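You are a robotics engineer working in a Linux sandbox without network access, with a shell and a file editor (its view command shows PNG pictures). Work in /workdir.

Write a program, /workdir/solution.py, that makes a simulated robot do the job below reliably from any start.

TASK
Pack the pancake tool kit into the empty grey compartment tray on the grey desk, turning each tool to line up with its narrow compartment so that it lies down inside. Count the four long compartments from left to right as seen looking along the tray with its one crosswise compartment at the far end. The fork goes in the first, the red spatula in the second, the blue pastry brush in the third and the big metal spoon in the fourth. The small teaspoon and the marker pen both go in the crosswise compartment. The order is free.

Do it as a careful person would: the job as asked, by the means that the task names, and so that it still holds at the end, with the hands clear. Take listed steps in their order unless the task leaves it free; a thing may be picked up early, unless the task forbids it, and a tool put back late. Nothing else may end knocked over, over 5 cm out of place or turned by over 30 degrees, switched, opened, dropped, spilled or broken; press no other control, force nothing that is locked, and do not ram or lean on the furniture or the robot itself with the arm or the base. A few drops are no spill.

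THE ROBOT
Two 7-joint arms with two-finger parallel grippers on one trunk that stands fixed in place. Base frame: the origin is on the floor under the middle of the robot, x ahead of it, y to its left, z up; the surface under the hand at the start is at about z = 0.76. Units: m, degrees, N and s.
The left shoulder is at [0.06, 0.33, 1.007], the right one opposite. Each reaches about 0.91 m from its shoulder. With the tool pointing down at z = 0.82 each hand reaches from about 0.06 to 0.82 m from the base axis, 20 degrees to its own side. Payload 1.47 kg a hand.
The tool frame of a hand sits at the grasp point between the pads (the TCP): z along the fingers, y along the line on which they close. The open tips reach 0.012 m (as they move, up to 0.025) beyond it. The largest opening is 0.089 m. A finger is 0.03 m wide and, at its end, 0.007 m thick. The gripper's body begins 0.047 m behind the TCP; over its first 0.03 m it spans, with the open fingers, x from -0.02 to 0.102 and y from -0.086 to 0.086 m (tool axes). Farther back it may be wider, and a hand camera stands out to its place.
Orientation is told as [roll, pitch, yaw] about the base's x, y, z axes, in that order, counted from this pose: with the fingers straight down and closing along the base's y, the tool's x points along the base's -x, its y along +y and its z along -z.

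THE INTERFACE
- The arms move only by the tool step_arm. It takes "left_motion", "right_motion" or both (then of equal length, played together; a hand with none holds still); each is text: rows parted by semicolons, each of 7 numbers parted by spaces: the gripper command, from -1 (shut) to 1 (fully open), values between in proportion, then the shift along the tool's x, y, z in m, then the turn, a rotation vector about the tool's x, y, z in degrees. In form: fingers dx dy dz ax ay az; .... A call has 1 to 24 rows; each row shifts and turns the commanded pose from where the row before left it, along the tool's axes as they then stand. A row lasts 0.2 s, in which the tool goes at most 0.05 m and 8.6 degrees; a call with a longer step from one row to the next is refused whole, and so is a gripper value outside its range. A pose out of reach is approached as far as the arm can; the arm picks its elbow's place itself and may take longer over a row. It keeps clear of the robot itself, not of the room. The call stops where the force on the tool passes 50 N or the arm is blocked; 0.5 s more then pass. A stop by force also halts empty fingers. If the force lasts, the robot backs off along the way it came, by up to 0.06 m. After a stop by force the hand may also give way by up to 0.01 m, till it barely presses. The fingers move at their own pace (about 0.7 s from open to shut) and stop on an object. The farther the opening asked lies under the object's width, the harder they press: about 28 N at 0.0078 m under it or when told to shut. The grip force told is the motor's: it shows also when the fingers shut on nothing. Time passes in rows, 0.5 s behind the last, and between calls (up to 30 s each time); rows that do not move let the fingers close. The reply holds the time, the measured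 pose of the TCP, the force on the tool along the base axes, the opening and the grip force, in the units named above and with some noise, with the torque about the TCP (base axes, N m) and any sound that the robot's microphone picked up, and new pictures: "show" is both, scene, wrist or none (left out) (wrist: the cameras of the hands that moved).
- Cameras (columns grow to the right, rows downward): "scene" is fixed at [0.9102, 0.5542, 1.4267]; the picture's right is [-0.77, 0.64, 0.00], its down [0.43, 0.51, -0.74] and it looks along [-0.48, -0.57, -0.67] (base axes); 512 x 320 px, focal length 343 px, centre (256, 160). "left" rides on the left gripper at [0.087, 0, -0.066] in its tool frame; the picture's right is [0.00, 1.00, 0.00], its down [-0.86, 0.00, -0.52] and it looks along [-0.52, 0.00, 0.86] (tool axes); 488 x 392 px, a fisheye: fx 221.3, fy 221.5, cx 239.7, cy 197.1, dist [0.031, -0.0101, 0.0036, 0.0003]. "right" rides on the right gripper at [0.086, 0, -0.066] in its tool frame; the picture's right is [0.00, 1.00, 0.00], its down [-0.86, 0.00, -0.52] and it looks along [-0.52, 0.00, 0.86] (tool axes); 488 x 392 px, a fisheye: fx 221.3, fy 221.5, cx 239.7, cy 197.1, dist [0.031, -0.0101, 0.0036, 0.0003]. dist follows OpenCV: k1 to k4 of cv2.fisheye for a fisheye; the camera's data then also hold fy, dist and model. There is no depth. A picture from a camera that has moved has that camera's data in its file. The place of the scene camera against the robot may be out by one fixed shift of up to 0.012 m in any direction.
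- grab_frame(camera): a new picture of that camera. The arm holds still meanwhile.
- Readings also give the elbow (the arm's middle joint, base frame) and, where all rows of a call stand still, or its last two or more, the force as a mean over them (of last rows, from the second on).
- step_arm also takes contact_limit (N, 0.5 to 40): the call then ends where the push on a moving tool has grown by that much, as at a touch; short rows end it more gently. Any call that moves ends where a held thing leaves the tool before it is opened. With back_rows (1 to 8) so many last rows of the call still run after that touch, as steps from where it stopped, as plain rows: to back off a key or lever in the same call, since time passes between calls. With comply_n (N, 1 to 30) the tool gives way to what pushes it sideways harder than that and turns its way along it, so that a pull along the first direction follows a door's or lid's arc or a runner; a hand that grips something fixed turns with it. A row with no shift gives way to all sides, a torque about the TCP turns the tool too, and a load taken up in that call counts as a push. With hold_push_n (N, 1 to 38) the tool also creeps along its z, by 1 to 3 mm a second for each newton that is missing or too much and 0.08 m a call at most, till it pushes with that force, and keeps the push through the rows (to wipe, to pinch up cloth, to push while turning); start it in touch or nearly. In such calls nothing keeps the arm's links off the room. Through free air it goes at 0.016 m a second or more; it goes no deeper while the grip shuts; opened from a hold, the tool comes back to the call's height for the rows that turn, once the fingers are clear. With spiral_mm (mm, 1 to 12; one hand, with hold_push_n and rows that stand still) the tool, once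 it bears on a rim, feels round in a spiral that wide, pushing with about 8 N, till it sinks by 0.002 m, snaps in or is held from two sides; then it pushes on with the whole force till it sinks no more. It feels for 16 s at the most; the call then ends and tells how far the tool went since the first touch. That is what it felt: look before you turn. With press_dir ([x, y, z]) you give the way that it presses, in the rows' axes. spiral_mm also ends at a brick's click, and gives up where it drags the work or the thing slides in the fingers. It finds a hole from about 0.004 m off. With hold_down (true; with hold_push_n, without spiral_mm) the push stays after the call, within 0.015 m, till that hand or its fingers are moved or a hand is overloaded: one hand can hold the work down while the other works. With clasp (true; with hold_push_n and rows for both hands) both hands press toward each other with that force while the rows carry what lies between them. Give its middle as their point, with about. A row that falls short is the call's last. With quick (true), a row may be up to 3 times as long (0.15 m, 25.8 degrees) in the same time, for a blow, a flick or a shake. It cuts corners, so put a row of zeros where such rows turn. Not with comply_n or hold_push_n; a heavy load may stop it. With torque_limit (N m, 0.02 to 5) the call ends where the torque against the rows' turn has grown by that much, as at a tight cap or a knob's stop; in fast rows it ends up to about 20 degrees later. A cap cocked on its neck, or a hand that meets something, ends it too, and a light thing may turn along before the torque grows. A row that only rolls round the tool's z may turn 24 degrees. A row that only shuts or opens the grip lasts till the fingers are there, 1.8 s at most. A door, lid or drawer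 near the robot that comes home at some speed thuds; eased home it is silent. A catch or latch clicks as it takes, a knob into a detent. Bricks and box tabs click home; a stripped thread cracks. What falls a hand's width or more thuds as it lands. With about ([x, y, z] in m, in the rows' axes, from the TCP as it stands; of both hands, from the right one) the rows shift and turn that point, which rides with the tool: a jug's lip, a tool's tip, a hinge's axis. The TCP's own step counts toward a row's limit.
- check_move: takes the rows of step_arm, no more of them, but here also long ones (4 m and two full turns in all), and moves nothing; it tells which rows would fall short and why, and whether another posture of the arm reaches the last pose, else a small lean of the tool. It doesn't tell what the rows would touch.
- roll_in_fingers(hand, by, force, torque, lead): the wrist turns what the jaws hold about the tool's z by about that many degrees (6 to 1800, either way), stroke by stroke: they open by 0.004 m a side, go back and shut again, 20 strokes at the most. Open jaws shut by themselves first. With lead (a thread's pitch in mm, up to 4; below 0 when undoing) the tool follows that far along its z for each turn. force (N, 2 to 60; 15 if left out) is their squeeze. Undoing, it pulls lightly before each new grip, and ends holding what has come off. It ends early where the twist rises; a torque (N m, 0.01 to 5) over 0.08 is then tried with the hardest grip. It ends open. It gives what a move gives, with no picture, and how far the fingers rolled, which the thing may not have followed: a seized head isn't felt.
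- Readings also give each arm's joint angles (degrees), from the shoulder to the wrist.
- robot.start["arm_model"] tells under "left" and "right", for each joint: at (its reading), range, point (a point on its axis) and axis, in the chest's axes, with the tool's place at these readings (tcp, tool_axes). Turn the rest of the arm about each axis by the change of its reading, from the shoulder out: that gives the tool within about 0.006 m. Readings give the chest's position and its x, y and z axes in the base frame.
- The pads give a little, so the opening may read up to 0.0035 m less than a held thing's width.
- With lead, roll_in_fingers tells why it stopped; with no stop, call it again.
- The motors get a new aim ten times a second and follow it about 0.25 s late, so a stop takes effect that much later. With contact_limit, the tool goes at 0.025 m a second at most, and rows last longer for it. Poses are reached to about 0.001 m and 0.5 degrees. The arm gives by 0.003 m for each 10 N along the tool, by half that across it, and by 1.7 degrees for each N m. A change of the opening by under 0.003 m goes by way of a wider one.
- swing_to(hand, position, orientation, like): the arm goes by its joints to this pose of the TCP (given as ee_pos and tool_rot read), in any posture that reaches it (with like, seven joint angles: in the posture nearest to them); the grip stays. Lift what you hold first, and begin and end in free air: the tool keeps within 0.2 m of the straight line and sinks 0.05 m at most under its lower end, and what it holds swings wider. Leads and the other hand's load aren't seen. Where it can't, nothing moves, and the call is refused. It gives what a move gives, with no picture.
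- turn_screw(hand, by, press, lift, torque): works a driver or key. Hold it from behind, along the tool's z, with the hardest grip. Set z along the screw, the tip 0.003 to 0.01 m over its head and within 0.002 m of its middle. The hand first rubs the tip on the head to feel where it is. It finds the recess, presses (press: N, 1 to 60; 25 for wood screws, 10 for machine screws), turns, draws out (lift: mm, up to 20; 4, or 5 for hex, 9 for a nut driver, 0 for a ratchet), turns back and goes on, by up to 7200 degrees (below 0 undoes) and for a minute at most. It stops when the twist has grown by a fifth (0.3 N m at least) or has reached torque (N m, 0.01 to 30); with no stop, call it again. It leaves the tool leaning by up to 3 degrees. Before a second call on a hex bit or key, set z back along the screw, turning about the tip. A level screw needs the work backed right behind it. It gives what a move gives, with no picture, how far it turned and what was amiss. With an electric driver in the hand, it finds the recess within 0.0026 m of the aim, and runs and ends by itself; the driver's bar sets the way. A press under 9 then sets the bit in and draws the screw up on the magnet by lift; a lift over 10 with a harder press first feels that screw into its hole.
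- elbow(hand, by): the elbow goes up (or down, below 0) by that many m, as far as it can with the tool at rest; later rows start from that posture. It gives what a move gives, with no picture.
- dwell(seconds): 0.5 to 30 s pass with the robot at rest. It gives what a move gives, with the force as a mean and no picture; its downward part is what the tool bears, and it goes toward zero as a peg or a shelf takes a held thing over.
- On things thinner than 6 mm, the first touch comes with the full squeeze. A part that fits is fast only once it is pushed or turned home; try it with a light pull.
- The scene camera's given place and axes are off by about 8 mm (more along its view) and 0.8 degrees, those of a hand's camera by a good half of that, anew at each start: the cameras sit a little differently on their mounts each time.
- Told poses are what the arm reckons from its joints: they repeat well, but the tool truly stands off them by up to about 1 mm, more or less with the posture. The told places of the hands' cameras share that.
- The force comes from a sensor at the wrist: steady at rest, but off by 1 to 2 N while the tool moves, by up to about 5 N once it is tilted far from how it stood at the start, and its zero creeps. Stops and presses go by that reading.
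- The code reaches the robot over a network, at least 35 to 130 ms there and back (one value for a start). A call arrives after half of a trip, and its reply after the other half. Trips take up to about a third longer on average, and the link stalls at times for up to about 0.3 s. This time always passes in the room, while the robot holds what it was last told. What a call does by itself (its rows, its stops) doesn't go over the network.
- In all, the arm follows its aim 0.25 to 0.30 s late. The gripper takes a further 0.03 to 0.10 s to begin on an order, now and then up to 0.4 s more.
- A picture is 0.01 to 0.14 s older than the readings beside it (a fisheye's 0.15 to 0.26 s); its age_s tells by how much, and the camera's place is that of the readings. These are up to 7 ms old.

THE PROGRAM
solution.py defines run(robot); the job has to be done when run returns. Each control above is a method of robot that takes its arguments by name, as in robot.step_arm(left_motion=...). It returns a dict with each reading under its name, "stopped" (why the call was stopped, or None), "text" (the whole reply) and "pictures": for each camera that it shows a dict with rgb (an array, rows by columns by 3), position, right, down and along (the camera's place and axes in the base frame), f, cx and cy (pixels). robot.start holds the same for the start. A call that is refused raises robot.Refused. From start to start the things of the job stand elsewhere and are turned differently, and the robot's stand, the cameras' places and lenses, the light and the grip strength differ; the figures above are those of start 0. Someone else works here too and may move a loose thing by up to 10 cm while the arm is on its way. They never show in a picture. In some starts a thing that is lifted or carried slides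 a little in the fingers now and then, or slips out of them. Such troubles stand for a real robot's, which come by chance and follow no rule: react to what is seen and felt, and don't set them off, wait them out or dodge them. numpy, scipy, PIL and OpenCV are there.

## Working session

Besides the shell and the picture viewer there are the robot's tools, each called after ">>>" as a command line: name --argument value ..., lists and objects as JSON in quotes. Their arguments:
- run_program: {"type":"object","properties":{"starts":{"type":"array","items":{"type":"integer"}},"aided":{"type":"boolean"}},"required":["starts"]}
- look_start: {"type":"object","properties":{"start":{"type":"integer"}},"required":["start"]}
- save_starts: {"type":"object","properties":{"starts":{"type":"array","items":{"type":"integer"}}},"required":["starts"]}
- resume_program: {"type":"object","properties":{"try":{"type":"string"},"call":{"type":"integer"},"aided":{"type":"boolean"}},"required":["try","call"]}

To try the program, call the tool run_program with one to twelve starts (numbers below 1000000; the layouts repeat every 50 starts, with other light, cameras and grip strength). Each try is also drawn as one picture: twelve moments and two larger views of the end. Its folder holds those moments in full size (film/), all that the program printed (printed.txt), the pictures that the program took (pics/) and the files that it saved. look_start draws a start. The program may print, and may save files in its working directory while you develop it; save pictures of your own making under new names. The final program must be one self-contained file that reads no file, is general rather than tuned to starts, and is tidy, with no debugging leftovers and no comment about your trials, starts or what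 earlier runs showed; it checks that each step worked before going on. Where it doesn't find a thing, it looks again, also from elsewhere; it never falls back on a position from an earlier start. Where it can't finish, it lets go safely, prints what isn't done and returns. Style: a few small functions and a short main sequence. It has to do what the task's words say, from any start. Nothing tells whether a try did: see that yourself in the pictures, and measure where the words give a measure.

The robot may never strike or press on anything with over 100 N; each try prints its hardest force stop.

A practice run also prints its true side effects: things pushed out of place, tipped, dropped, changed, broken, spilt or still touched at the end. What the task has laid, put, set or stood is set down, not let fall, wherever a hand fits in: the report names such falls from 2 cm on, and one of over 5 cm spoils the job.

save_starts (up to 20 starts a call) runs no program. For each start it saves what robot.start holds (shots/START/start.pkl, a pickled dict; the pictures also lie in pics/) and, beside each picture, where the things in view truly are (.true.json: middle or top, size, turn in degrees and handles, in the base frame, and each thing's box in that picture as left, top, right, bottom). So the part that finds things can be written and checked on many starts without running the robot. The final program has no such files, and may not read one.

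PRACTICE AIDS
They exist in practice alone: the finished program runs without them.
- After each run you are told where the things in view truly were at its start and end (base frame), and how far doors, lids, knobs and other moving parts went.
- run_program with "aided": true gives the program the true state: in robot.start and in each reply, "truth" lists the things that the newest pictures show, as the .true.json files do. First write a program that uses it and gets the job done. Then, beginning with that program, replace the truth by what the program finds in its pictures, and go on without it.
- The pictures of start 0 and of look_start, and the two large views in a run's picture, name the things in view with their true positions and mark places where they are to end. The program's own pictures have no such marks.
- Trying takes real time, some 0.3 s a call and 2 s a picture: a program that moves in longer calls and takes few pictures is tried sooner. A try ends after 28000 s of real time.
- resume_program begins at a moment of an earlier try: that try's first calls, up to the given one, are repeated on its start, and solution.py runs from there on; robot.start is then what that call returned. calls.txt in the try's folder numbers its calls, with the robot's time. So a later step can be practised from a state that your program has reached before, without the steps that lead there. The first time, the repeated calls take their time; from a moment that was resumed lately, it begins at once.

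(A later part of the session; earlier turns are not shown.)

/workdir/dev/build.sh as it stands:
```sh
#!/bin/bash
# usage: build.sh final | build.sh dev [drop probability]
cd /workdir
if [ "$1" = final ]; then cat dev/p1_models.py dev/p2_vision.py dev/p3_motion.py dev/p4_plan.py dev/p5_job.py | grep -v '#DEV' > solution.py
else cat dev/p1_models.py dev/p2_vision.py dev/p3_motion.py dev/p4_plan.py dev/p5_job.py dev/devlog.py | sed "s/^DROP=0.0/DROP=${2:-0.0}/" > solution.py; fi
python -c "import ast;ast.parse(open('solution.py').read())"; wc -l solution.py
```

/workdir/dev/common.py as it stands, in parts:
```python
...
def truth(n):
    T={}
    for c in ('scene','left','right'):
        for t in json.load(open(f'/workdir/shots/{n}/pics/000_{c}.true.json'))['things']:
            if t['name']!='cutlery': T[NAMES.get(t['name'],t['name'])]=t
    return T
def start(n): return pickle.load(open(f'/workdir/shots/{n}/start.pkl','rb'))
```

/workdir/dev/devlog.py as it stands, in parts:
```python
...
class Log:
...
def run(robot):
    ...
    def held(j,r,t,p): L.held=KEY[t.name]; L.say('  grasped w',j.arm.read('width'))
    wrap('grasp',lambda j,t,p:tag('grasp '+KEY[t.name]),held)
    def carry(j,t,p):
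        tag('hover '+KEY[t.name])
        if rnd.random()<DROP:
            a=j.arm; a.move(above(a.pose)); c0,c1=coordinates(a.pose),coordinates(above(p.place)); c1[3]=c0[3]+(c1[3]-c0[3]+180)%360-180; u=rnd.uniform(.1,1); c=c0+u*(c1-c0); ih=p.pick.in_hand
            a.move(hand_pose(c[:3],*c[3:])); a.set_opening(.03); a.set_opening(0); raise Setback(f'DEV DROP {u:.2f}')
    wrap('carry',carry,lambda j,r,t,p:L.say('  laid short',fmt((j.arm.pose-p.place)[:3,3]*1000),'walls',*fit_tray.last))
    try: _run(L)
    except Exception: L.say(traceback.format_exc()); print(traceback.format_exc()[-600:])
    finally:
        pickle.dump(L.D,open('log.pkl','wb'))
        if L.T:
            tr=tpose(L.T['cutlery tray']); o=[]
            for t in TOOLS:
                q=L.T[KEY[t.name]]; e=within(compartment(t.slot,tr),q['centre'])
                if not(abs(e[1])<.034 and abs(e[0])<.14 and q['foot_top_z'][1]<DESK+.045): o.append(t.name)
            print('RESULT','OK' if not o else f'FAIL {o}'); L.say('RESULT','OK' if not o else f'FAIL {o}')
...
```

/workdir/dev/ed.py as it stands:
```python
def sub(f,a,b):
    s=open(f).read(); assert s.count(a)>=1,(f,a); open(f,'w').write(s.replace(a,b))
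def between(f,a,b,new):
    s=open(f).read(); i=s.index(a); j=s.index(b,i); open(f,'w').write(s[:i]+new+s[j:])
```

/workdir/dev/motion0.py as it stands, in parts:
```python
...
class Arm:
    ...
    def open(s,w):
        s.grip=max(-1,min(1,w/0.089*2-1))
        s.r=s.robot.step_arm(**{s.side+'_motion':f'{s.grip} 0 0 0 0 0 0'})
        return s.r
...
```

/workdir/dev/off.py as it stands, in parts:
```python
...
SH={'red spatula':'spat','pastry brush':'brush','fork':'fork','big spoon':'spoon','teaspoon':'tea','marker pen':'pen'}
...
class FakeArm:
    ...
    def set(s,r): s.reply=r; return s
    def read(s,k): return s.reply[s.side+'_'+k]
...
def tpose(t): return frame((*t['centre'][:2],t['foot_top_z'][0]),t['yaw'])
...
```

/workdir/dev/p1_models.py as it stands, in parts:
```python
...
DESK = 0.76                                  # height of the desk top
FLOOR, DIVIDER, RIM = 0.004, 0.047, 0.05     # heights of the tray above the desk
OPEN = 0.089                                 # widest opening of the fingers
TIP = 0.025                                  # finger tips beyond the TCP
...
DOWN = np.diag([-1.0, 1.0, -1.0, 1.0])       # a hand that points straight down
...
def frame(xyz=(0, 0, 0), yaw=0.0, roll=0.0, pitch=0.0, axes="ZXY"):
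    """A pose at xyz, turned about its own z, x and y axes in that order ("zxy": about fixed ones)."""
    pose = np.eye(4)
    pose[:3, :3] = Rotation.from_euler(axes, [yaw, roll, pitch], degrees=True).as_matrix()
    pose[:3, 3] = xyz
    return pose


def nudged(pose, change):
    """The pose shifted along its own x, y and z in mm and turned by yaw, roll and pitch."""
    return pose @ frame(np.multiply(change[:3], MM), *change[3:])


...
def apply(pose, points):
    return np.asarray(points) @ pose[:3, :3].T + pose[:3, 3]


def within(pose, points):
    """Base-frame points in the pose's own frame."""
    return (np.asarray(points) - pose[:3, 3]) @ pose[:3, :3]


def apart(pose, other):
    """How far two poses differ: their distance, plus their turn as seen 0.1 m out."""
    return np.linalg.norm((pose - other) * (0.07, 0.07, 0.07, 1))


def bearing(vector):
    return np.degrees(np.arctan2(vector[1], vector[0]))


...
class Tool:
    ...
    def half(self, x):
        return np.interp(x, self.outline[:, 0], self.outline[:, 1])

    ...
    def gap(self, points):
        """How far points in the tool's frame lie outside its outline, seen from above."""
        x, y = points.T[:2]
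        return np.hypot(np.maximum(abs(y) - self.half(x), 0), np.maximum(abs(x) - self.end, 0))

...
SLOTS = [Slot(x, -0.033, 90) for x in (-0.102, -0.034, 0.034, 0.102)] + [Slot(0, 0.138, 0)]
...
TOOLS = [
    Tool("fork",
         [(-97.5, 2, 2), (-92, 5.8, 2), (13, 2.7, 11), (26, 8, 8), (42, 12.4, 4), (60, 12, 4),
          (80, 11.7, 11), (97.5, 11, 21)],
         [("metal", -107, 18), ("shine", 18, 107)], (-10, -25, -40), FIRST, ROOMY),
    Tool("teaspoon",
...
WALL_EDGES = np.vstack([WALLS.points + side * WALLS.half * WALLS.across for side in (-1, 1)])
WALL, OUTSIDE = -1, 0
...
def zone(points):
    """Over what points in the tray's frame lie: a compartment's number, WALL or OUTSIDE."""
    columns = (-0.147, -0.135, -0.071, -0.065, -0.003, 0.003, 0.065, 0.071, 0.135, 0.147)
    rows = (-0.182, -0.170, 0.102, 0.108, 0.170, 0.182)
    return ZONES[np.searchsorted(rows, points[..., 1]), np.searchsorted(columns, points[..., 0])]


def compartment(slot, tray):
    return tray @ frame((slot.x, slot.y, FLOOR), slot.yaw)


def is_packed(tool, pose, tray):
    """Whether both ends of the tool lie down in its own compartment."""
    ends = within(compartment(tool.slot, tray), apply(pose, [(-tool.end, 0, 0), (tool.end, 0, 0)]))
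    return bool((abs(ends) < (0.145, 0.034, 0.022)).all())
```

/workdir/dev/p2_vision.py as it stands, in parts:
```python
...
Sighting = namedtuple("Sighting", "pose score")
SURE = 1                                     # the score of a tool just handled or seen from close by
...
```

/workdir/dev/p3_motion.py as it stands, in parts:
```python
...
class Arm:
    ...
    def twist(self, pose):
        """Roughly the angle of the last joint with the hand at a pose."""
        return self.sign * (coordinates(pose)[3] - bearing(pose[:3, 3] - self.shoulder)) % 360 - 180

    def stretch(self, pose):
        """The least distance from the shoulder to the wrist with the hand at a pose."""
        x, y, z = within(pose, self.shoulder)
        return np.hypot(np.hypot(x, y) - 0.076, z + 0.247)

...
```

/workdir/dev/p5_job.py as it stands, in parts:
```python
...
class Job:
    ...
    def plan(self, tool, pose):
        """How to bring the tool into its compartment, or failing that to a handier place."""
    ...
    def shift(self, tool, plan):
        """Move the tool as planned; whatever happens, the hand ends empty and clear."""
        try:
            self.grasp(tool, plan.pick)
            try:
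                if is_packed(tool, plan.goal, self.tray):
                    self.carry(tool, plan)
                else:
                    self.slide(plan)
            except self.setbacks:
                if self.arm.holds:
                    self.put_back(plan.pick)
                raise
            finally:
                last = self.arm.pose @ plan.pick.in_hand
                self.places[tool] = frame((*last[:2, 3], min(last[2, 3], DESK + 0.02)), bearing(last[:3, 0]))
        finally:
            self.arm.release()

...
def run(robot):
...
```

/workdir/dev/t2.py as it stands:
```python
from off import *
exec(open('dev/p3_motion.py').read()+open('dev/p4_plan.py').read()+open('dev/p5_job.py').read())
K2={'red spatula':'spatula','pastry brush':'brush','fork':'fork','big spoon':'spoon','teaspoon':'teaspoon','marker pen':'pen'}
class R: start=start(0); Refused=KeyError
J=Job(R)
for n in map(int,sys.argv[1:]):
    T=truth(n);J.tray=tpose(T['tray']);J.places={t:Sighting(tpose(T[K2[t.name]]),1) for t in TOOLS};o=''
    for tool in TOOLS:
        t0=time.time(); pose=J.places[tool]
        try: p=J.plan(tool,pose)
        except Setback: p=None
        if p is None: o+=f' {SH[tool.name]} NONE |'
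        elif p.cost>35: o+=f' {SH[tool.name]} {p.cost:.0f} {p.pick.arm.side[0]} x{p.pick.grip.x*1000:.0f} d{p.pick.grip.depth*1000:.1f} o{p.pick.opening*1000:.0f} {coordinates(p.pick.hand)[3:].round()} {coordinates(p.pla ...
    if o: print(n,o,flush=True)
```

```bash
cd /workdir/dev; python - <<'E'
from ed import *
sub('p5_job.py','''                last = self.arm.pose @ plan.pick.in_hand
                self.places[tool] = frame((*last[:2, 3], min(last[2, 3], DESK + 0.02)), bearing(last[:3, 0]))
''','''                last = self.arm.pose @ plan.pick.in_hand
                last = frame((*last[:2, 3], min(last[2, 3], DESK + 0.02)), bearing(last[:3, 0]))
                self.places[tool] = Sighting(last, SURE)
''')
sub('t2.py','pose=J.places[tool]','pose=J.places[tool].pose')
sub('devlog.py',"print(traceback.format_exc()[-600:])","print(traceback.format_exc()[-100:])")
E
cat > mock.py <<'E'
from off import *
for p in ('p3_motion','p4_plan','p5_job'): exec(compile(open(f'/workdir/dev/{p}.py').read(),p,'exec'))
K2={'red spatula':'spatula','pastry brush':'brush','fork':'fork','big spoon':'spoon','teaspoon':'teaspoon','marker pen':'pen'}
class Mock:
    class Refused(Exception): pass
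    def __init__(s,n,seed):
        s.start=start(n); s.r={**s.start,'stopped':None}; T=truth(n); s.tray=tpose(T['tray']); s.P={t:tpose(T[K2[t.name]]) for t in TOOLS}; s.held=None; s.rnd=np.random.default_rng(seed); s.calls=0; s.worst=0
    def step_arm(s,left_motion=None,right_motion=None,**k):
        side='left' if left_motion else 'right'; a=Arm(s,side); a.reply=r=dict(s.r); p=a.pose; r['stopped']=None; s.calls+=1
        for row in (left_motion or right_motion).split(';'):
            v=np.array(row.split(),float); assert abs(v[0])<=1 and np.linalg.norm(v[1:4])<=.05 and np.linalg.norm(v[4:])<=8.6,v
            c=np.eye(4); c[:3,3]=v[1:4]; c[:3,:3]=Rotation.from_rotvec(v[4:],degrees=True).as_matrix(); p=p@c; w=(v[0]+1)/2*OPEN; s.worst=max(s.worst,a.stretch(p))
            if s.held:
                t,ih,wd=s.held; s.P[t]=p@ih
                slip=s.rnd.random()<.004
                if s.rnd.random()<.002 and p[2,3]>.86:
                    m=s.tray@frame((.02,.03,0),6)@np.linalg.inv(s.tray); s.P={u:m@q if u is not t and zone(within(s.tray,q[:3,3])) else q for u,q in s.P.items()}; s.tray=m@s.tray
                if w>wd or slip: q=s.P[t]; s.P[t]=frame((*q[:2,3],DESK+FLOOR*bool(zone(within(s.tray,q[:3,3])))),bearing(q[:3,0])); s.held=None
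                if slip: r['stopped']='held thing left'; break
            else:
                for t,q in s.P.items():
                    l=within(q,apply(p,(0,0,TIP))); wd=2*t.half(l[0])
                    if abs(l[0])<t.end and np.hypot(*l[1:])<.014 and w<wd<r[side+'_width']: s.held=t,np.linalg.inv(p)@q,wd
        r[side+'_width']=s.held[2] if s.held else w; r[side+'_ee_pos']=p[:3,3]; r[side+'_tool_rot']=Rotation.from_matrix((p@DOWN)[:3,:3]).as_euler('xyz',degrees=True)
        r[side+'_joint angles']=[0,0,0,90,0,70,a.twist(p)]; s.r=r; return r
    def swing_to(s,**k): return s.r
if __name__=='__main__':
  for n in map(int,sys.argv[1:]):
    M=Mock(n,n); Arm.snap=lambda s:None; find_tray=lambda v:M.tray; tray_stays=lambda v,t:apart(t,M.tray)<.004
    find_tools=lambda v,t,k:{u:Sighting(q,.5) for u,q in M.P.items() if M.rnd.random()<.9}
    run(M); print(n,M.calls,[is_packed(t,q,M.tray) for t,q in M.P.items()].count(True),round(M.worst,4))
E
OMP_NUM_THREADS=1 python mock.py 0 2 9 35 38 20 46 22 2>&1 | tail -30
cat > t11.py <<'E'
from mock import *
import collections
M=Mock(0,0); J=Job(M); rnd=np.random.default_rng(int(sys.argv[1])); C=collections.Counter()
for k in range(int(sys.argv[2])):
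    J.tray=tray=tpose(truth(rnd.integers(50))['tray']); tool=TOOLS[rnd.integers(6)]; kind=rnd.choice(['in','out','top'])
    while 1:
        if kind=='in': q=nudged(compartment(SLOTS[rnd.integers(5)],np.eye(4)),(rnd.uniform(-60,60)*(tool.end<.13),rnd.uniform(-28,28),0,rnd.uniform(-15,15)+180*rnd.integers(2)))
        else: q=frame((*rnd.uniform(-.24,.24,2),DIVIDER*(kind=='top')),rnd.uniform(0,360) if kind=='top' else rnd.uniform(-12,12)+90*rnd.integers(4))
        z=set(zone(apply(q,tool.edge))); d=tool.gap(within(q,WALL_EDGES)).min()
        if kind=='in' and len(z)==1 and z!={OUTSIDE} or kind=='out' and z=={OUTSIDE} and d<.012 or kind=='top' and OUTSIDE not in z and len(z)>3: break
    J.places={}
    try: p=J.plan(tool,tray@q); r='lift' if is_packed(tool,p.goal,tray) else 'slide'
    except Impasse: r='NONE'
    C[str(kind),SH[tool.name],r]+=1
for kind in ('in','out','top'): print(kind,{t:[C[kind,t,r] for r in ('lift','slide','NONE')] for t in SH.values()})
E
export OMP_NUM_THREADS=1; python t11.py 1 250 & python t11.py 2 250; wait
```

```text
0 148 6 0.6367
marker pen: held thing left
2 142 6 0.6421
red spatula: it slipped out of the fingers
9 127 6 0.6439
35 140 6 0.6383
fork: it slipped out of the fingers
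38 133 6 0.6304
20 126 6 0.6388
46 143 6 0.6408
22 132 6 0.6479
in {'spat': [13, 0, 0], 'brush': [8, 3, 1], 'fork': [17, 0, 0], 'spoon': [12, 0, 0], 'tea': [14, 0, 0], 'pen': [11, 0, 2]}
out {'spat': [15, 0, 0], 'brush': [12, 2, 1], 'fork': [12, 1, 1], 'spoon': [17, 0, 0], 'tea': [15, 0, 0], 'pen': [11, 0, 0]}
top {'spat': [12, 0, 0], 'brush': [18, 0, 0], 'fork': [10, 0, 0], 'spoon': [12, 0, 0], 'tea': [15, 0, 0], 'pen': [15, 0, 0]}
in {'spat': [10, 0, 0], 'brush': [13, 3, 0], 'fork': [14, 0, 0], 'spoon': [12, 0, 0], 'tea': [13, 0, 0], 'pen': [6, 0, 0]}
out {'spat': [15, 2, 0], 'brush': [9, 6, 0], 'fork': [9, 2, 0], 'spoon': [17, 0, 0], 'tea': [17, 0, 0], 'pen': [17, 1, 0]}
top {'spat': [18, 0, 0], 'brush': [12, 0, 0], 'fork': [8, 0, 0], 'spoon': [20, 0, 0], 'tea': [14, 0, 0], 'pen': [12, 0, 0]}
```

```bash
cd /workdir/dev; ./build.sh dev 0.4
```

```text
1046 solution.py
```

>>> run_program --starts '[8,10,11,12,13,14,22,46]' --aided true

```text
start 8: the program ran to its end; ended at 708 s after 199 calls; force stops 0; side effects: none; picture: runs/012_start8/film.png
truly, at the start (base frame, m): fork middle [0.361, -0.194, 0.771], turned -3.0 degrees; cutlery top [0.428, 0.017, 0.764], turned 0.0 degrees; silicone spatula middle [0.45, 0.35, 0.766], turned 0.0 degrees; cutlery top [0.496, 0.017, 0.764], turned 0.0 degrees; pastry brush middle [0.436, 0.284, 0.766], turned 179.0 degrees; cutlery top [0.564, 0.017, 0.764], turned 0.0 degrees; spoon middle [0.583, -0.239, 0.769], turned -146.0 degrees; cutlery top [0.632, 0.017, 0.764], turned 0.0 degrees; teaspoon middle [0.4, -0.24, 0.767], turned 0.0 degrees; cutlery top [0.53, 0.188, 0.764], turned 0.0 degrees; marker pen middle [0.628, 0.333, 0.769], turned -79.0 degrees; cutlery tray middle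 [0.53, 0.05, 0.785], turned 0.0 degrees
truly, at the end (base frame, m): fork middle [0.428, -0.019, 0.775], turned 87.0 degrees; cutlery top [0.428, 0.017, 0.764], turned 0.0 degrees; silicone spatula middle [0.496, 0.017, 0.77], turned -90.0 degrees; cutlery top [0.496, 0.017, 0.764], turned 0.0 degrees; pastry brush middle [0.564, 0.019, 0.77], turned 90.0 degrees; cutlery top [0.564, 0.017, 0.764], turned 0.0 degrees; spoon middle [0.632, 0.019, 0.773], turned -90.0 degrees; cutlery top [0.632, 0.017, 0.764], turned 0.0 degrees; teaspoon middle [0.585, 0.198, 0.771], turned -8.0 degrees; cutlery top [0.53, 0.188, 0.764], turned 0.0 degrees; marker pen middle [0.483, 0.19, 0.773], turned 177.0 degrees
fork: DEV DROP 0.84
marker pen: DEV DROP 0.10
marker pen: DEV DROP 0.98
RESULT OK

start 10: the program ran to its end; ended at 2068 s after 549 calls; force stops 0; side effects: none; picture: runs/012_start10/film.png
truly, at the start (base frame, m): fork middle [0.35, -0.26, 0.771], turned 0.0 degrees; cutlery top [0.454, -0.159, 0.764], turned 98.0 degrees; silicone spatula middle [0.4, 0.25, 0.766], turned 0.0 degrees; cutlery top [0.444, -0.092, 0.764], turned 98.0 degrees; pastry brush middle [0.325, 0.157, 0.766], turned 4.0 degrees; cutlery top [0.435, -0.025, 0.764], turned 98.0 degrees; spoon middle [0.793, -0.302, 0.769], turned 59.0 degrees; cutlery top [0.425, 0.043, 0.764], turned 98.0 degrees; teaspoon middle [0.313, -0.321, 0.767], turned 178.0 degrees; cutlery top [0.27, -0.082, 0.764], turned 98.0 degrees; marker pen middle [0.7, 0.098, 0.769], turned 0.0 degrees; cutlery tray middle [0.407, -0.063, 0.785], turned 98.0 degrees
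truly, at the end (base frame, m): fork middle [0.44, -0.179, 0.775], turned 3.0 degrees; cutlery top [0.453, -0.165, 0.764], turned 97.0 degrees; silicone spatula middle [0.445, -0.099, 0.77], turned 8.0 degrees; cutlery top [0.444, -0.097, 0.764], turned 97.0 degrees; pastry brush middle [0.404, 0.017, 0.786], turned 8.0 degrees; cutlery top [0.436, -0.03, 0.764], turned 97.0 degrees; spoon middle [0.426, 0.038, 0.773], turned 8.0 degrees; cutlery top [0.428, 0.038, 0.764], turned 97.0 degrees; teaspoon middle [0.283, -0.138, 0.771], turned -90.0 degrees; cutlery top [0.271, -0.085, 0.764], turned 97.0 degrees; marker pen middle [0.258, -0.035, 0.772], turned -86.0 degrees; water bottle middle [0.648, 0.565, 0.92], turned 20.0 degrees
fork: the fingers did not close on its handle
fork: DEV DROP 0.88
big spoon: DEV DROP 0.30
red spatula: DEV DROP 0.41
red spatula: DEV DROP 0.22
pastry brush: DEV DROP 0.75
pastry brush: the fingers cannot get at it
marker pen: stopped in row 8 (left hand): the held thing left the tool; the commanded pose is now the measured one
big spoon: it was not found
pastry brush: the fingers cannot get at it
big spoon: it was not found
pastry brush: the fingers cannot get at it
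big spoon: it was not found
pastry brush: the fingers cannot get at it
pastry brush: the fingers cannot get at it
Not done: the pastry brush is not packed (the fingers cannot get at it).
RESULT FAIL ['pastry brush']

start 11: the program ran to its end; ended at 2456 s after 652 calls; force stops 0; side effects: none; picture: runs/012_start11/film.png
truly, at the start (base frame, m): fork middle [0.4, -0.26, 0.771], turned 0.0 degrees; cutlery top [0.428, -0.083, 0.764], turned 0.0 degrees; silicone spatula middle [0.392, 0.255, 0.766], turned -4.0 degrees; cutlery top [0.496, -0.083, 0.764], turned 0.0 degrees; pastry brush middle [0.4, 0.16, 0.766], turned 0.0 degrees; cutlery top [0.564, -0.083, 0.764], turned 0.0 degrees; spoon middle [0.641, -0.341, 0.769], turned 173.0 degrees; cutlery top [0.632, -0.083, 0.764], turned 0.0 degrees; teaspoon middle [0.425, -0.346, 0.767], turned -149.0 degrees; cutlery top [0.53, 0.088, 0.764], turned 0.0 degrees; marker pen middle [0.783, 0.1, 0.769], turned -92.0 degrees; cutlery tray middle [0.53, -0.05, 0.785], turned 0.0 degrees
truly, at the end (base frame, m): fork middle [0.412, -0.257, 0.802], turned 33.0 degrees; cutlery top [0.428, -0.083, 0.764], turned 0.0 degrees; silicone spatula middle [0.497, -0.083, 0.77], turned 90.0 degrees; cutlery top [0.496, -0.083, 0.764], turned 0.0 degrees; pastry brush middle [0.565, -0.084, 0.77], turned -90.0 degrees; cutlery top [0.564, -0.083, 0.764], turned 0.0 degrees; spoon middle [0.633, -0.08, 0.773], turned -91.0 degrees; cutlery top [0.632, -0.083, 0.764], turned 0.0 degrees; teaspoon middle [0.473, 0.077, 0.771], turned -173.0 degrees; cutlery top [0.53, 0.088, 0.764], turned 0.0 degrees; marker pen middle [0.584, 0.093, 0.774], turned 173.0 degrees; water bottle middle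 [0.698, 0.565, 0.92], turned 20.0 degrees
fork: DEV DROP 0.19
fork: it was not found
teaspoon: DEV DROP 0.68
red spatula: stopped in row 12 (right hand): the held thing left the tool; the commanded pose is now the measured one
red spatula: DEV DROP 0.24
pastry brush: DEV DROP 0.50
marker pen: DEV DROP 0.39
marker pen: DEV DROP 0.32
marker pen: DEV DROP 0.19
fork: it was not found
fork: it was not found
fork: it was not found
fork: it was not found
Not done: the fork is not packed (it was not found).
RESULT FAIL ['fork']

start 12: the program ran to its end; ended at 1081 s after 283 calls; force stops 0; side effects: none; picture: runs/012_start12/film.png
truly, at the start (base frame, m): fork middle [0.366, -0.198, 0.771], turned -168.0 degrees; cutlery top [0.408, 0.125, 0.764], turned -87.0 degrees; silicone spatula middle [0.45, 0.3, 0.766], turned 0.0 degrees; cutlery top [0.411, 0.057, 0.764], turned -87.0 degrees; pastry brush middle [0.4, 0.21, 0.766], turned 0.0 degrees; cutlery top [0.415, -0.011, 0.764], turned -87.0 degrees; spoon middle [0.792, -0.303, 0.769], turned -6.0 degrees; cutlery top [0.419, -0.079, 0.764], turned -87.0 degrees; teaspoon middle [0.487, -0.275, 0.767], turned 9.0 degrees; cutlery top [0.584, 0.032, 0.764], turned -87.0 degrees; marker pen middle [0.694, 0.152, 0.769], turned -122.0 degrees; cutlery tray middle [0.446, 0.025, 0.785], turned -87.0 degrees
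truly, at the end (base frame, m): fork middle [0.408, 0.126, 0.775], turned -177.0 degrees; cutlery top [0.406, 0.125, 0.764], turned -87.0 degrees; silicone spatula middle [0.407, 0.056, 0.77], turned 4.0 degrees; cutlery top [0.41, 0.057, 0.764], turned -87.0 degrees; pastry brush middle [0.412, -0.011, 0.77], turned 4.0 degrees; cutlery top [0.414, -0.011, 0.764], turned -87.0 degrees; spoon middle [0.417, -0.078, 0.773], turned 3.0 degrees; cutlery top [0.418, -0.079, 0.764], turned -87.0 degrees; teaspoon middle [0.572, 0.086, 0.771], turned 88.0 degrees; cutlery top [0.583, 0.033, 0.764], turned -87.0 degrees; marker pen middle [0.587, -0.017, 0.773], turned -92.0 degrees; water bottle middle [0.698, 0.615, 0.92], turned 20.0 degrees
big spoon: stopped in row 11 (right hand): the held thing left the tool; the commanded pose is now the measured one
red spatula: DEV DROP 0.27
marker pen: DEV DROP 0.26
RESULT OK

start 13: the program ran to its end; ended at 1618 s after 437 calls; force stops 0; side effects: teaspoon was dropped, not set down; picture: runs/012_start13/film.png
truly, at the start (base frame, m): fork middle [0.268, -0.086, 0.771], turned -93.0 degrees; cutlery top [0.514, -0.063, 0.764], turned 82.0 degrees; silicone spatula middle [0.454, 0.348, 0.766], turned -166.0 degrees; cutlery top [0.523, 0.004, 0.764], turned 82.0 degrees; pastry brush middle [0.35, 0.26, 0.766], turned 0.0 degrees; cutlery top [0.532, 0.071, 0.764], turned 82.0 degrees; spoon middle [0.781, -0.068, 0.769], turned 129.0 degrees; cutlery top [0.541, 0.139, 0.764], turned 82.0 degrees; teaspoon middle [0.424, -0.234, 0.767], turned 117.0 degrees; cutlery top [0.358, 0.06, 0.764], turned 82.0 degrees; marker pen middle [0.57, 0.26, 0.769], turned 0.0 degrees; cutlery tray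 middle [0.495, 0.042, 0.785], turned 82.0 degrees
truly, at the end (base frame, m): fork middle [0.52, -0.066, 0.775], turned 174.0 degrees; cutlery top [0.514, -0.063, 0.764], turned 83.0 degrees; silicone spatula middle [0.521, 0.005, 0.77], turned 173.0 degrees; cutlery top [0.523, 0.004, 0.764], turned 83.0 degrees; pastry brush middle [0.533, 0.072, 0.77], turned -6.0 degrees; cutlery top [0.532, 0.072, 0.764], turned 83.0 degrees; spoon middle [0.542, 0.141, 0.773], turned 172.0 degrees; cutlery top [0.541, 0.139, 0.764], turned 83.0 degrees; teaspoon middle [0.371, 0.064, 0.771], turned 82.0 degrees; cutlery top [0.358, 0.06, 0.764], turned 83.0 degrees; marker pen middle [0.356, 0.115, 0.773], turned -102.0 degrees; water bottle middle [0.648, 0.665, 0.92], turned 20.0 degrees
fork: DEV DROP 0.41
fork: DEV DROP 0.21
fork: DEV DROP 0.96
teaspoon: DEV DROP 0.19
teaspoon: DEV DROP 0.87
big spoon: DEV DROP 0.59
red spatula: DEV DROP 0.30
red spatula: it was not found
RESULT OK

start 14: the program ran to its end; ended at 717 s after 199 calls; force stops 0; side effects: teaspoon tipped; picture: runs/012_start14/film.png
truly, at the start (base frame, m): fork middle [0.312, -0.34, 0.771], turned -156.0 degrees; cutlery top [0.378, -0.083, 0.764], turned 0.0 degrees; silicone spatula middle [0.4, 0.25, 0.766], turned 0.0 degrees; cutlery top [0.446, -0.083, 0.764], turned 0.0 degrees; pastry brush middle [0.35, 0.16, 0.766], turned 0.0 degrees; cutlery top [0.514, -0.083, 0.764], turned 0.0 degrees; spoon middle [0.741, -0.317, 0.769], turned -82.0 degrees; cutlery top [0.582, -0.083, 0.764], turned 0.0 degrees; teaspoon middle [0.256, -0.179, 0.767], turned 143.0 degrees; cutlery top [0.48, 0.088, 0.764], turned 0.0 degrees; marker pen middle [0.779, 0.102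, 0.769], turned -63.0 degrees; cutlery tray middle [0.48, -0.05, 0.785], turned 0.0 degrees
truly, at the end (base frame, m): fork middle [0.378, -0.078, 0.775], turned -90.0 degrees; cutlery top [0.378, -0.083, 0.764], turned 0.0 degrees; silicone spatula middle [0.447, -0.082, 0.77], turned -90.0 degrees; cutlery top [0.446, -0.083, 0.764], turned 0.0 degrees; pastry brush middle [0.515, -0.082, 0.77], turned -90.0 degrees; cutlery top [0.514, -0.083, 0.764], turned 0.0 degrees; spoon middle [0.585, -0.099, 0.773], turned 83.0 degrees; cutlery top [0.582, -0.083, 0.764], turned 0.0 degrees; teaspoon middle [0.535, 0.095, 0.772], turned -5.0 degrees; cutlery top [0.48, 0.088, 0.764], turned 0.0 degrees; marker pen middle [0.431, 0.086, 0.773], turned -5.0 degrees
teaspoon: DEV DROP 0.14
big spoon: DEV DROP 0.96
RESULT OK

start 22: the program ran to its end; ended at 1278 s after 329 calls; force stops 0; side effects: none; picture: runs/012_start22/film.png
truly, at the start (base frame, m): fork middle [0.4, -0.21, 0.771], turned 0.0 degrees; cutlery top [0.428, -0.033, 0.764], turned 0.0 degrees; silicone spatula middle [0.45, 0.3, 0.766], turned 0.0 degrees; cutlery top [0.496, -0.033, 0.764], turned 0.0 degrees; pastry brush middle [0.296, 0.147, 0.766], turned -106.0 degrees; cutlery top [0.564, -0.033, 0.764], turned 0.0 degrees; spoon middle [0.817, -0.192, 0.769], turned 77.0 degrees; cutlery top [0.632, -0.033, 0.764], turned 0.0 degrees; teaspoon middle [0.422, -0.283, 0.767], turned -21.0 degrees; cutlery top [0.53, 0.138, 0.764], turned 0.0 degrees; marker pen middle [0.729, 0.082, 0.769], turned 66.0 degrees; cutlery tray middle [0.53, 0.0, 0.785], turned 0.0 degrees
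truly, at the end (base frame, m): fork middle [0.434, -0.036, 0.775], turned 91.0 degrees; cutlery top [0.431, -0.035, 0.764], turned 0.0 degrees; silicone spatula middle [0.5, -0.036, 0.77], turned -91.0 degrees; cutlery top [0.499, -0.035, 0.764], turned 0.0 degrees; pastry brush middle [0.568, -0.037, 0.77], turned -91.0 degrees; cutlery top [0.567, -0.036, 0.764], turned 0.0 degrees; spoon middle [0.635, -0.038, 0.773], turned 92.0 degrees; cutlery top [0.635, -0.036, 0.764], turned 0.0 degrees; teaspoon middle [0.585, 0.141, 0.771], turned -5.0 degrees; cutlery top [0.534, 0.136, 0.764], turned 0.0 degrees; marker pen middle [0.485, 0.136, 0.773], turned 175.0 degrees
pastry brush: DEV DROP 0.57
pastry brush: the fingers did not close on its handle
pastry brush: the fingers did not close on its handle
pastry brush: the fingers did not close on its handle
pastry brush: the fingers did not close on its handle
RESULT OK

start 46: the program ran to its end; ended at 1134 s after 337 calls; force stops 0; side effects: cutlery was pushed out of place; picture: runs/012_start46/film.png
truly, at the start (base frame, m): fork middle [0.323, -0.097, 0.771], turned -87.0 degrees; cutlery top [0.428, -0.033, 0.764], turned 0.0 degrees; silicone spatula middle [0.483, 0.301, 0.766], turned 8.0 degrees; cutlery top [0.496, -0.033, 0.764], turned 0.0 degrees; pastry brush middle [0.4, 0.21, 0.766], turned 0.0 degrees; cutlery top [0.564, -0.033, 0.764], turned 0.0 degrees; spoon middle [0.863, -0.227, 0.769], turned 77.0 degrees; cutlery top [0.632, -0.033, 0.764], turned 0.0 degrees; teaspoon middle [0.571, -0.286, 0.767], turned -45.0 degrees; cutlery top [0.53, 0.138, 0.764], turned 0.0 degrees; marker pen middle [0.77, 0.134, 0.769], turned 61.0 degrees; cutlery tray middle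 [0.53, 0.0, 0.785], turned 0.0 degrees; bottle cap middle [0.698, 0.615, 1.075], turned 20.0 degrees; water bottle middle [0.698, 0.615, 0.92], turned 20.0 degrees
truly, at the end (base frame, m): fork middle [0.32, -0.252, 0.775], turned -98.0 degrees; cutlery top [0.319, -0.253, 0.764], turned -8.0 degrees; silicone spatula middle [0.386, -0.256, 0.789], turned -97.0 degrees; cutlery top [0.387, -0.262, 0.764], turned -8.0 degrees; pastry brush middle [0.452, -0.271, 0.77], turned 81.0 degrees; cutlery top [0.454, -0.272, 0.764], turned -8.0 degrees; spoon middle [0.521, -0.284, 0.773], turned 94.0 degrees; cutlery top [0.521, -0.282, 0.764], turned -8.0 degrees; teaspoon middle [0.497, -0.095, 0.771], turned -12.0 degrees; cutlery top [0.445, -0.098, 0.764], turned -8.0 degrees; marker pen middle [0.395, -0.091, 0.772], turned -13.0 degrees; cutlery tray middle [0.425, -0.234, 0.785], turned -8.0 degrees; bottle cap middle [0.698, 0.615, 1.075], turned 20.0 degrees; water bottle middle [0.698, 0.615, 0.92], turned 20.0 degrees
teaspoon: DEV DROP 0.31
red spatula: DEV DROP 0.29
red spatula: DEV DROP 0.68
red spatula: DEV DROP 0.93
red spatula: DEV DROP 0.52
red spatula: DEV DROP 0.61
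pastry brush: DEV DROP 0.13
pastry brush: DEV DROP 0.34
marker pen: DEV DROP 0.37
RESULT FAIL ['red spatula']
```

```bash
cd /workdir/runs; grep -v "swing\|changed by as much" 012_start46/dev.txt | cut -c1-170 | tail -52 | grep -v "MOVED.*\(fork\|spoon\|brush\|pen\) \["
```

```text
 447.0   grasped w 0.0167
 451.0    MOVED hover silicone spatula cutlery tray [0.529, 0.0, 0.785] 0.0 -> [0.425, -0.234, 0.785] -8.0
 474.5 survey left tray err -2 0 0 yaw -0.9 | for err -1 -3 0 yaw -1.2 | tea err -4 2 3 yaw 1.7 slope 0 tilt 13 z [0.761, 0.782] | big err 0 2 6 yaw -1.6 slope 0 tilt 17 
 474.5 UNSURE #44 red spatula l err 0 -4 0 yaw -1.4 [0.74] [] 
 511.9 inspect #46 red spatula l err 0 -4 0 yaw -1.4 [0.74] [] 
 511.9 plan red spatula left cost 10 x 0.0 depth 7.0 open 32 pick 115 0 0 place 81 0 0 
 530.5    MOVED grasp silicone spatula silicone spatula [0.491, 0.072, 0.766] -64.0 -> [0.488, 0.071, 0.766] -66.0
 530.5   grasped w 0.0164
 549.4 inspect #48 red spatula r err -4 -1 25 yaw 0.1 slope -9 tilt 10 z [0.76, 0.821] [0.71] [] 
 549.4 plan red spatula right cost 18 x 0.0 depth 7.0 open 26 pick -96 9 -1 place -99 0 0 
 572.7   grasped w 0.0164
 583.3 inspect #50 red spatula r err -5 0 27 yaw 0.3 slope -9 tilt 10 z [0.759, 0.819] [0.69] [] 
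 583.3 plan red spatula right cost 17 x 0.0 depth 7.0 open 32 pick -97 9 -1 place -99 0 0 
 606.9   grasped w 0.0164
 619.4 inspect #52 pastry brush r err -0 0 0 yaw -0.4 [0.7] [] 
 619.4 plan pastry brush left cost 10 x -0.012 depth 6.0 open 33 pick 179 0 0 place 81 0 0 
 639.4   grasped w 0.0193
 669.4 survey left tray err -1 1 0 yaw -0.7 | for err -1 -2 0 yaw -1.0 | tea err -3 1 3 yaw 1.8 slope 0 tilt 13 z [0.761, 0.782] | big err 1 1 6 yaw -1.4 slope 0 tilt 17 
 669.4 UNSURE #58 pastry brush l err -4 -2 0 yaw -0.7 [0.72] [] 
 704.8 inspect #60 pastry brush l err -2 -3 0 yaw -0.7 [0.71] [] 
 704.8 plan pastry brush right cost 9 x -0.012 depth 6.0 open 33 pick -168 0 0 place -99 0 0 
 725.0   grasped w 0.0187
 736.3 UNSURE #62 pastry brush r err -1 0 0 yaw 0.3 [0.72] [] 
 753.9 inspect #64 pastry brush r err -1 1 0 yaw 0.5 [0.72] [] 
 753.9 plan pastry brush right cost 8 x -0.012 depth 6.0 open 33 pick -152 0 0 place -99 0 0 
 773.7   grasped w 0.0193
 784.1   laid short -0 0 -0 walls [98.  0.] [98.  0.]
 791.2 inspect #67 pastry brush r err 0 0 0 yaw 0.5 [0.67] [('red', 0.1)] PACKED
 818.0 inspect #69 marker pen l err -1 -2 0 yaw -0.8 [0.54] [] 
 818.0 plan marker pen left cost 24 x 0.0 depth 4.4 open 33 pick -120 3 -7 place 166 -1 -6 
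 831.5   grasped w 0.0167
 843.2 inspect #71 marker pen l err -1 -3 6 yaw -1.1 slope 0 tilt 54 z [0.754, 0.782] [0.79] [] 
 843.2 plan marker pen right cost 10 x 0.0 depth 8.0 open 33 pick -146 0 0 place 166 0 0 
 866.2   grasped w 0.0167
 876.4   laid short 1 0 -1 walls [52. 37.] [56. 42.]
 883.9 inspect #74 marker pen r err 1 1 6 yaw -0.7 slope 0 tilt 54 z [0.758, 0.786] [0.47] [] PACKED
 924.9 survey left tray err -2 1 0 yaw -0.8 | for err -1 -4 0 yaw -1.1 | tea err -4 1 3 yaw 1.7 slope 0 tilt 13 z [0.761, 0.782] | big err 1 2 6 yaw -1.5 slope 0 tilt 17 
 978.8 survey right tray err -0 0 0 yaw -0.4 | for err 1 -1 0 yaw -0.7 | tea err -3 1 3 yaw 2.2 slope 0 tilt 13 z [0.761, 0.782] | big err 0 -1 6 yaw -1.1 slope 0 tilt 17
1013.5 inspect #84 fork r err -0 -0 0 yaw -0.7 [0.44] [('big', 0.2)] PACKED
1032.6 inspect #86 teaspoon r err 3 -1 3 yaw 0.0 slope 0 tilt 13 z [0.761, 0.782] [0.37] [('big', 0.27)] PACKED
1055.7 inspect #88 big spoon r err 0 -2 6 yaw 1.6 slope 0 tilt 17 z [0.758, 0.788] [0.28] [('tea', 0.29)] PACKED
1073.8 inspect #90 red spatula r err -3 -1 5 yaw -0.4 slope 0 tilt 10 z [0.759, 0.818] [0.52] [] PACKED
1093.9 inspect #92 pastry brush r err 4 1 0 yaw 0.3 [0.64] [('red', 0.08)] PACKED
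1115.5 inspect #94 marker pen r err -1 -2 6 yaw -4.3 slope 0 tilt 54 z [0.758, 0.786] [0.42] [] PACKED
1133.9 RESULT FAIL ['red spatula']
1133.9 pictures 96 real 2574 cpu 593
```

View /workdir/runs/012_start46/film.png

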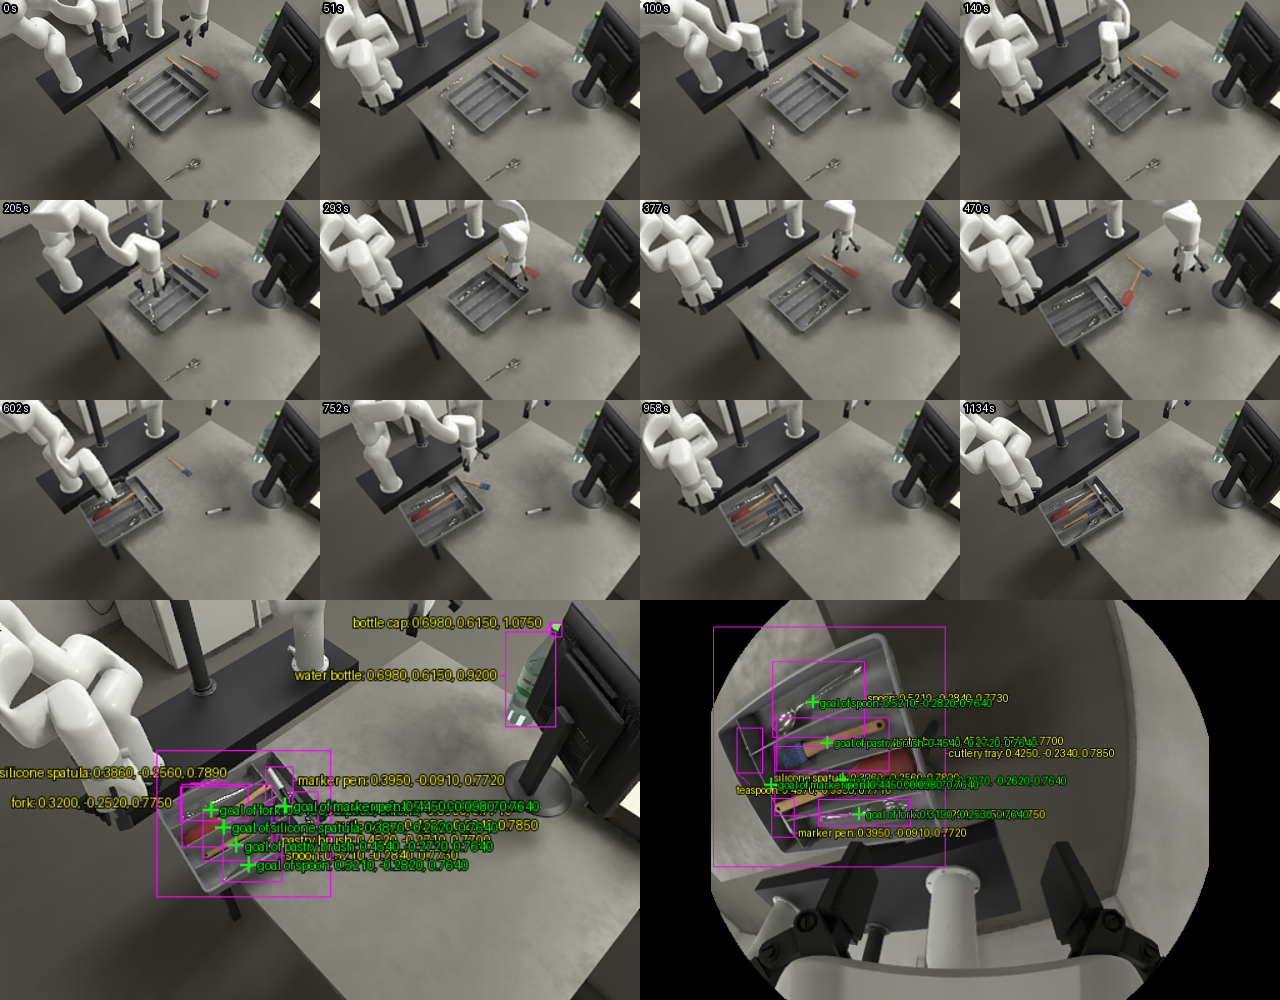

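```bash
cd /workdir/runs; f(){ grep -v "swing\|changed by as much\|survey" 012_start$1/dev.txt | cut -c1-${4:-165} | awk -v a=$2 -v b=$3 '$1>=a && $1<=b'; echo; }; f 46 400 450; f 11 100 420; grep -n "brush" 012_start10/dev.txt | grep -v survey | cut -c1-170 | head -8; echo; grep "brush" 012_start22/dev.txt | cut -c1-170 | head -12; echo;  grep "spatula" 012_start13/dev.txt | cut -c1-170 | head -12; grep "teaspoon" 012_start14/dev.txt | cut -c1-170 | head -8
```

```text
 405.3 UNSURE #36 red spatula l err -0 -1 14 yaw -0.2 slope -7 tilt 5 z [0.757, 0.793] [0.78] [] 
 424.8 inspect #38 red spatula l err -0 -0 13 yaw -0.3 slope -7 tilt 5 z [0.757, 0.793] [0.78] [('pas', 0.17)] 
 424.8 plan red spatula left cost 23 x -0.03 depth 5.5 open 32 pick 169 0 1 place 90 -6 0 
 447.0   grasped w 0.0167

 103.5 inspect #8 fork r err 4 -3 0 yaw 1.6 [0.41] [('tea', 0.15)] 
 103.5 plan fork right cost 13 x -0.04 depth 5.5 open 25 pick -178 0 0 place -90 0 0 
 118.2    MOVED grasp fork fork [0.4, -0.26, 0.771] 0.0 -> [0.4, -0.263, 0.771] 3.0
 118.2   grasped w 0.0101
 129.7 UNSURE #10 fork r err 2 -1 34 yaw -0.3 slope 20 tilt 21 z [0.758, 0.847] [0.43] [('tea', 0.27)] 
 142.5 UNSURE #12 fork r err -51 209 2 yaw 56.5 slope 0 tilt 21 z [0.758, 0.847] BAD [0.21] [('tea', 0.12)] 
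 155.4 UNSURE #14 fork r None [] [('for', 0.18)] 
 174.2 sweep for err 43 348 2 yaw 53.4 slope 0 tilt 21 z [0.758, 0.847] BAD | tea err 2 1 0 yaw 4.6 | big err 2 2 0 yaw 3.6 | red err 1 0 0 yaw -0.9 | pas err -1 1 0
 197.4 UNSURE #21 fork r None [] [('for', 0.18)] 
 315.0 inspect #31 teaspoon r err 1 4 0 yaw 1.3 [0.33] [('big', 0.25)] 
 315.0 plan teaspoon right cost 13 x 0.0 depth 8.3 open 23 pick -148 0 0 place 175 0 0 
 332.9    MOVED grasp teaspoon teaspoon [0.425, -0.346, 0.767] -149.0 -> [0.426, -0.349, 0.767] -150.0
 332.9   grasped w 0.0066
 345.1 UNSURE #33 teaspoon r err -7 0 41 yaw -0.8 slope -29 tilt 36 z [0.757, 0.852] [0.3] [('big', 0.24)] 
 359.1 inspect #35 teaspoon r err -9 0 46 yaw -2.0 slope -29 tilt 36 z [0.757, 0.852] [0.3] [('big', 0.25)] 
 359.1 plan teaspoon right cost 21 x -0.025 depth 3.9 open 24 pick -179 5 -35 place 175 -1 -6 
 377.9    MOVED grasp teaspoon teaspoon [0.459, -0.064, 0.805] -176.0 -> [0.456, -0.068, 0.808] -167.0
 377.9   grasped w 0.0027
 387.2   laid short -1 1 4 walls [76. 52.] [76. 52.]
 397.3 inspect #38 teaspoon r err -1 1 4 yaw -4.6 slope 0 tilt 18 z [0.76, 0.783] [0.23] [('big', 0.26)] PACKED
 413.0 inspect #40 big spoon r err 2 1 0 yaw -0.8 [0.33] [('for', 0.2)] 
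 413.0 plan big spoon right cost 15 x 0.005 depth 11.0 open 24 pick 172 0 0 place -90 0 0 

52: 538.1 inspect #47 pastry brush r err 0 1 0 yaw 0.1 [0.69] [] 
53: 538.1 plan pastry brush left cost 7 x -0.012 depth 6.0 open 33 pick -176 0 0 place -172 0 0 
55: 575.6 inspect #49 pastry brush l err -1 -2 10 yaw -0.3 slope 0 tilt 58 z [0.754, 0.82] [0.42] [] 
69: 666.3    MOVED hover marker pen pastry brush [0.403, 0.02, 0.787] 8.0 -> [0.406, 0.017, 0.786] 8.0
88:1040.5 inspect #91 pastry brush r err 4 2 22 yaw 2.0 slope 0 tilt 55 z [0.754, 0.818] [0.44] [('mar', 0.24)] 
105:1422.0 inspect #124 pastry brush r err 1 -3 23 yaw -1.5 slope 2 tilt 55 z [0.754, 0.818] [0.51] [('mar', 0.23)] 
120:1737.3 inspect #155 pastry brush r err -8 -3 10 yaw -1.0 slope 0 tilt 55 z [0.754, 0.818] [0.49] [] 
137:2031.9 inspect #188 pastry brush l err 1 1 23 yaw 1.6 slope 3 tilt 55 z [0.754, 0.818] [0.46] [('mar', 0.14)] 

 329.6 inspect #28 pastry brush l err 0 -1 0 yaw 0.1 [0.7] [] 
 329.6 plan pastry brush left cost 8 x -0.012 depth 6.0 open 33 pick 74 0 0 place 90 0 0 
 357.5 UNSURE #30 pastry brush l err -0 -1 25 yaw -0.3 slope -14 tilt 13 z [0.77, 0.828] [0.66] [('red', 0.07)] 
 379.4 inspect #32 pastry brush l err -0 -1 26 yaw -0.3 slope -14 tilt 13 z [0.77, 0.828] [0.66] [('red', 0.07)] 
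 379.4 plan pastry brush left cost 24 x -0.06 depth 2.9 open 32 pick 84 2 -0 place 90 -12 0 
 402.1    MOVED grasp pastry brush silicone spatula [0.498, -0.034, 0.77] -91.0 -> [0.5, -0.036, 0.77] -91.0
 402.1    MOVED grasp pastry brush pastry brush [0.447, 0.043, 0.799] -96.0 -> [0.449, 0.041, 0.805] -98.0
 402.1    MOVED grasp pastry brush spoon [0.632, -0.035, 0.773] 92.0 -> [0.634, -0.037, 0.773] 92.0
 402.1    MOVED grasp pastry brush teaspoon [0.582, 0.144, 0.771] -5.0 -> [0.585, 0.142, 0.771] -5.0
 402.1    MOVED grasp pastry brush cutlery tray [0.53, 0.0, 0.785] 0.0 -> [0.533, -0.002, 0.785] 0.0
 403.4    MOVED grasp pastry brush pastry brush [0.449, 0.041, 0.805] -98.0 -> [0.441, 0.043, 0.798] -105.0
 409.5 inspect #34 pastry brush l err -1 -1 33 yaw 0.2 slope -16 tilt 22 z [0.763, 0.834] [0.68] [('red', 0.09)] 

 429.0 inspect #37 red spatula l err -1 1 0 yaw -0.8 [0.74] [] 
 429.0 plan red spatula left cost 12 x 0.0 depth 7.0 open 32 pick -167 0 0 place 172 0 0 
 457.7 UNSURE #39 red spatula l None [] [('red', 0.4)] 
 565.2 UNSURE #50 red spatula l None [] [('red', 0.38)] 
 661.5    MOVED grasp pastry brush silicone spatula [0.481, 0.242, 0.789] -172.0 -> [0.482, 0.257, 0.786] -164.0
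 664.1    MOVED hover pastry brush silicone spatula [0.482, 0.256, 0.786] -164.0 -> [0.484, 0.247, 0.793] -169.0
 667.1    MOVED hover pastry brush silicone spatula [0.484, 0.247, 0.793] -169.0 -> [0.487, 0.25, 0.766] 170.0
1096.8 inspect #95 red spatula l err -1 0 4 yaw -0.1 slope 0 tilt 8 z [0.756, 0.777] [0.72] [] 
1096.8 plan red spatula left cost 13 x 0.0 depth 7.0 open 32 pick 170 0 0 place 173 0 0 
1127.7    STOP hover silicone spatula stopped in row 17 (left hand): the force on the tool changed by as much as was asked; the 
1135.3 inspect #98 red spatula l err -1 0 4 yaw -0.2 slope 0 tilt 8 z [0.76, 0.781] [0.62] [] PACKED
1480.0 inspect #129 red spatula l err -1 0 4 yaw 0.1 slope 0 tilt 8 z [0.76, 0.781] [0.65] [] PACKED
 150.2 inspect #13 teaspoon r err -2 -3 0 yaw 0.2 [0.31] [('big', 0.13)] 
 150.2 plan teaspoon right cost 11 x 0.0 depth 8.3 open 23 pick 143 0 0 place 175 0 0 
 185.2 UNSURE #15 teaspoon r err -3 -0 3 yaw -0.4 slope 0 tilt 176 z [0.757, 0.779] [0.47] [('big', 0.33)] 
 200.3 inspect #17 teaspoon r err -3 -1 3 yaw 0.1 slope 0 tilt 176 z [0.757, 0.779] [0.43] [('big', 0.33)] 
 200.3 plan teaspoon right cost 10 x 0.0 depth 8.3 open 23 pick -50 0 0 place 175 0 0 
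 242.9 inspect #20 teaspoon r err 1 -0 3 yaw -0.6 slope 0 tilt 176 z [0.761, 0.783] [0.27] [('big', 0.13)] PACKED
 609.6 inspect #51 teaspoon r err -0 1 1 yaw -0.5 slope -10 tilt 176 z [0.761, 0.783] [0.36] [('for', 0.11)] PACKED
```

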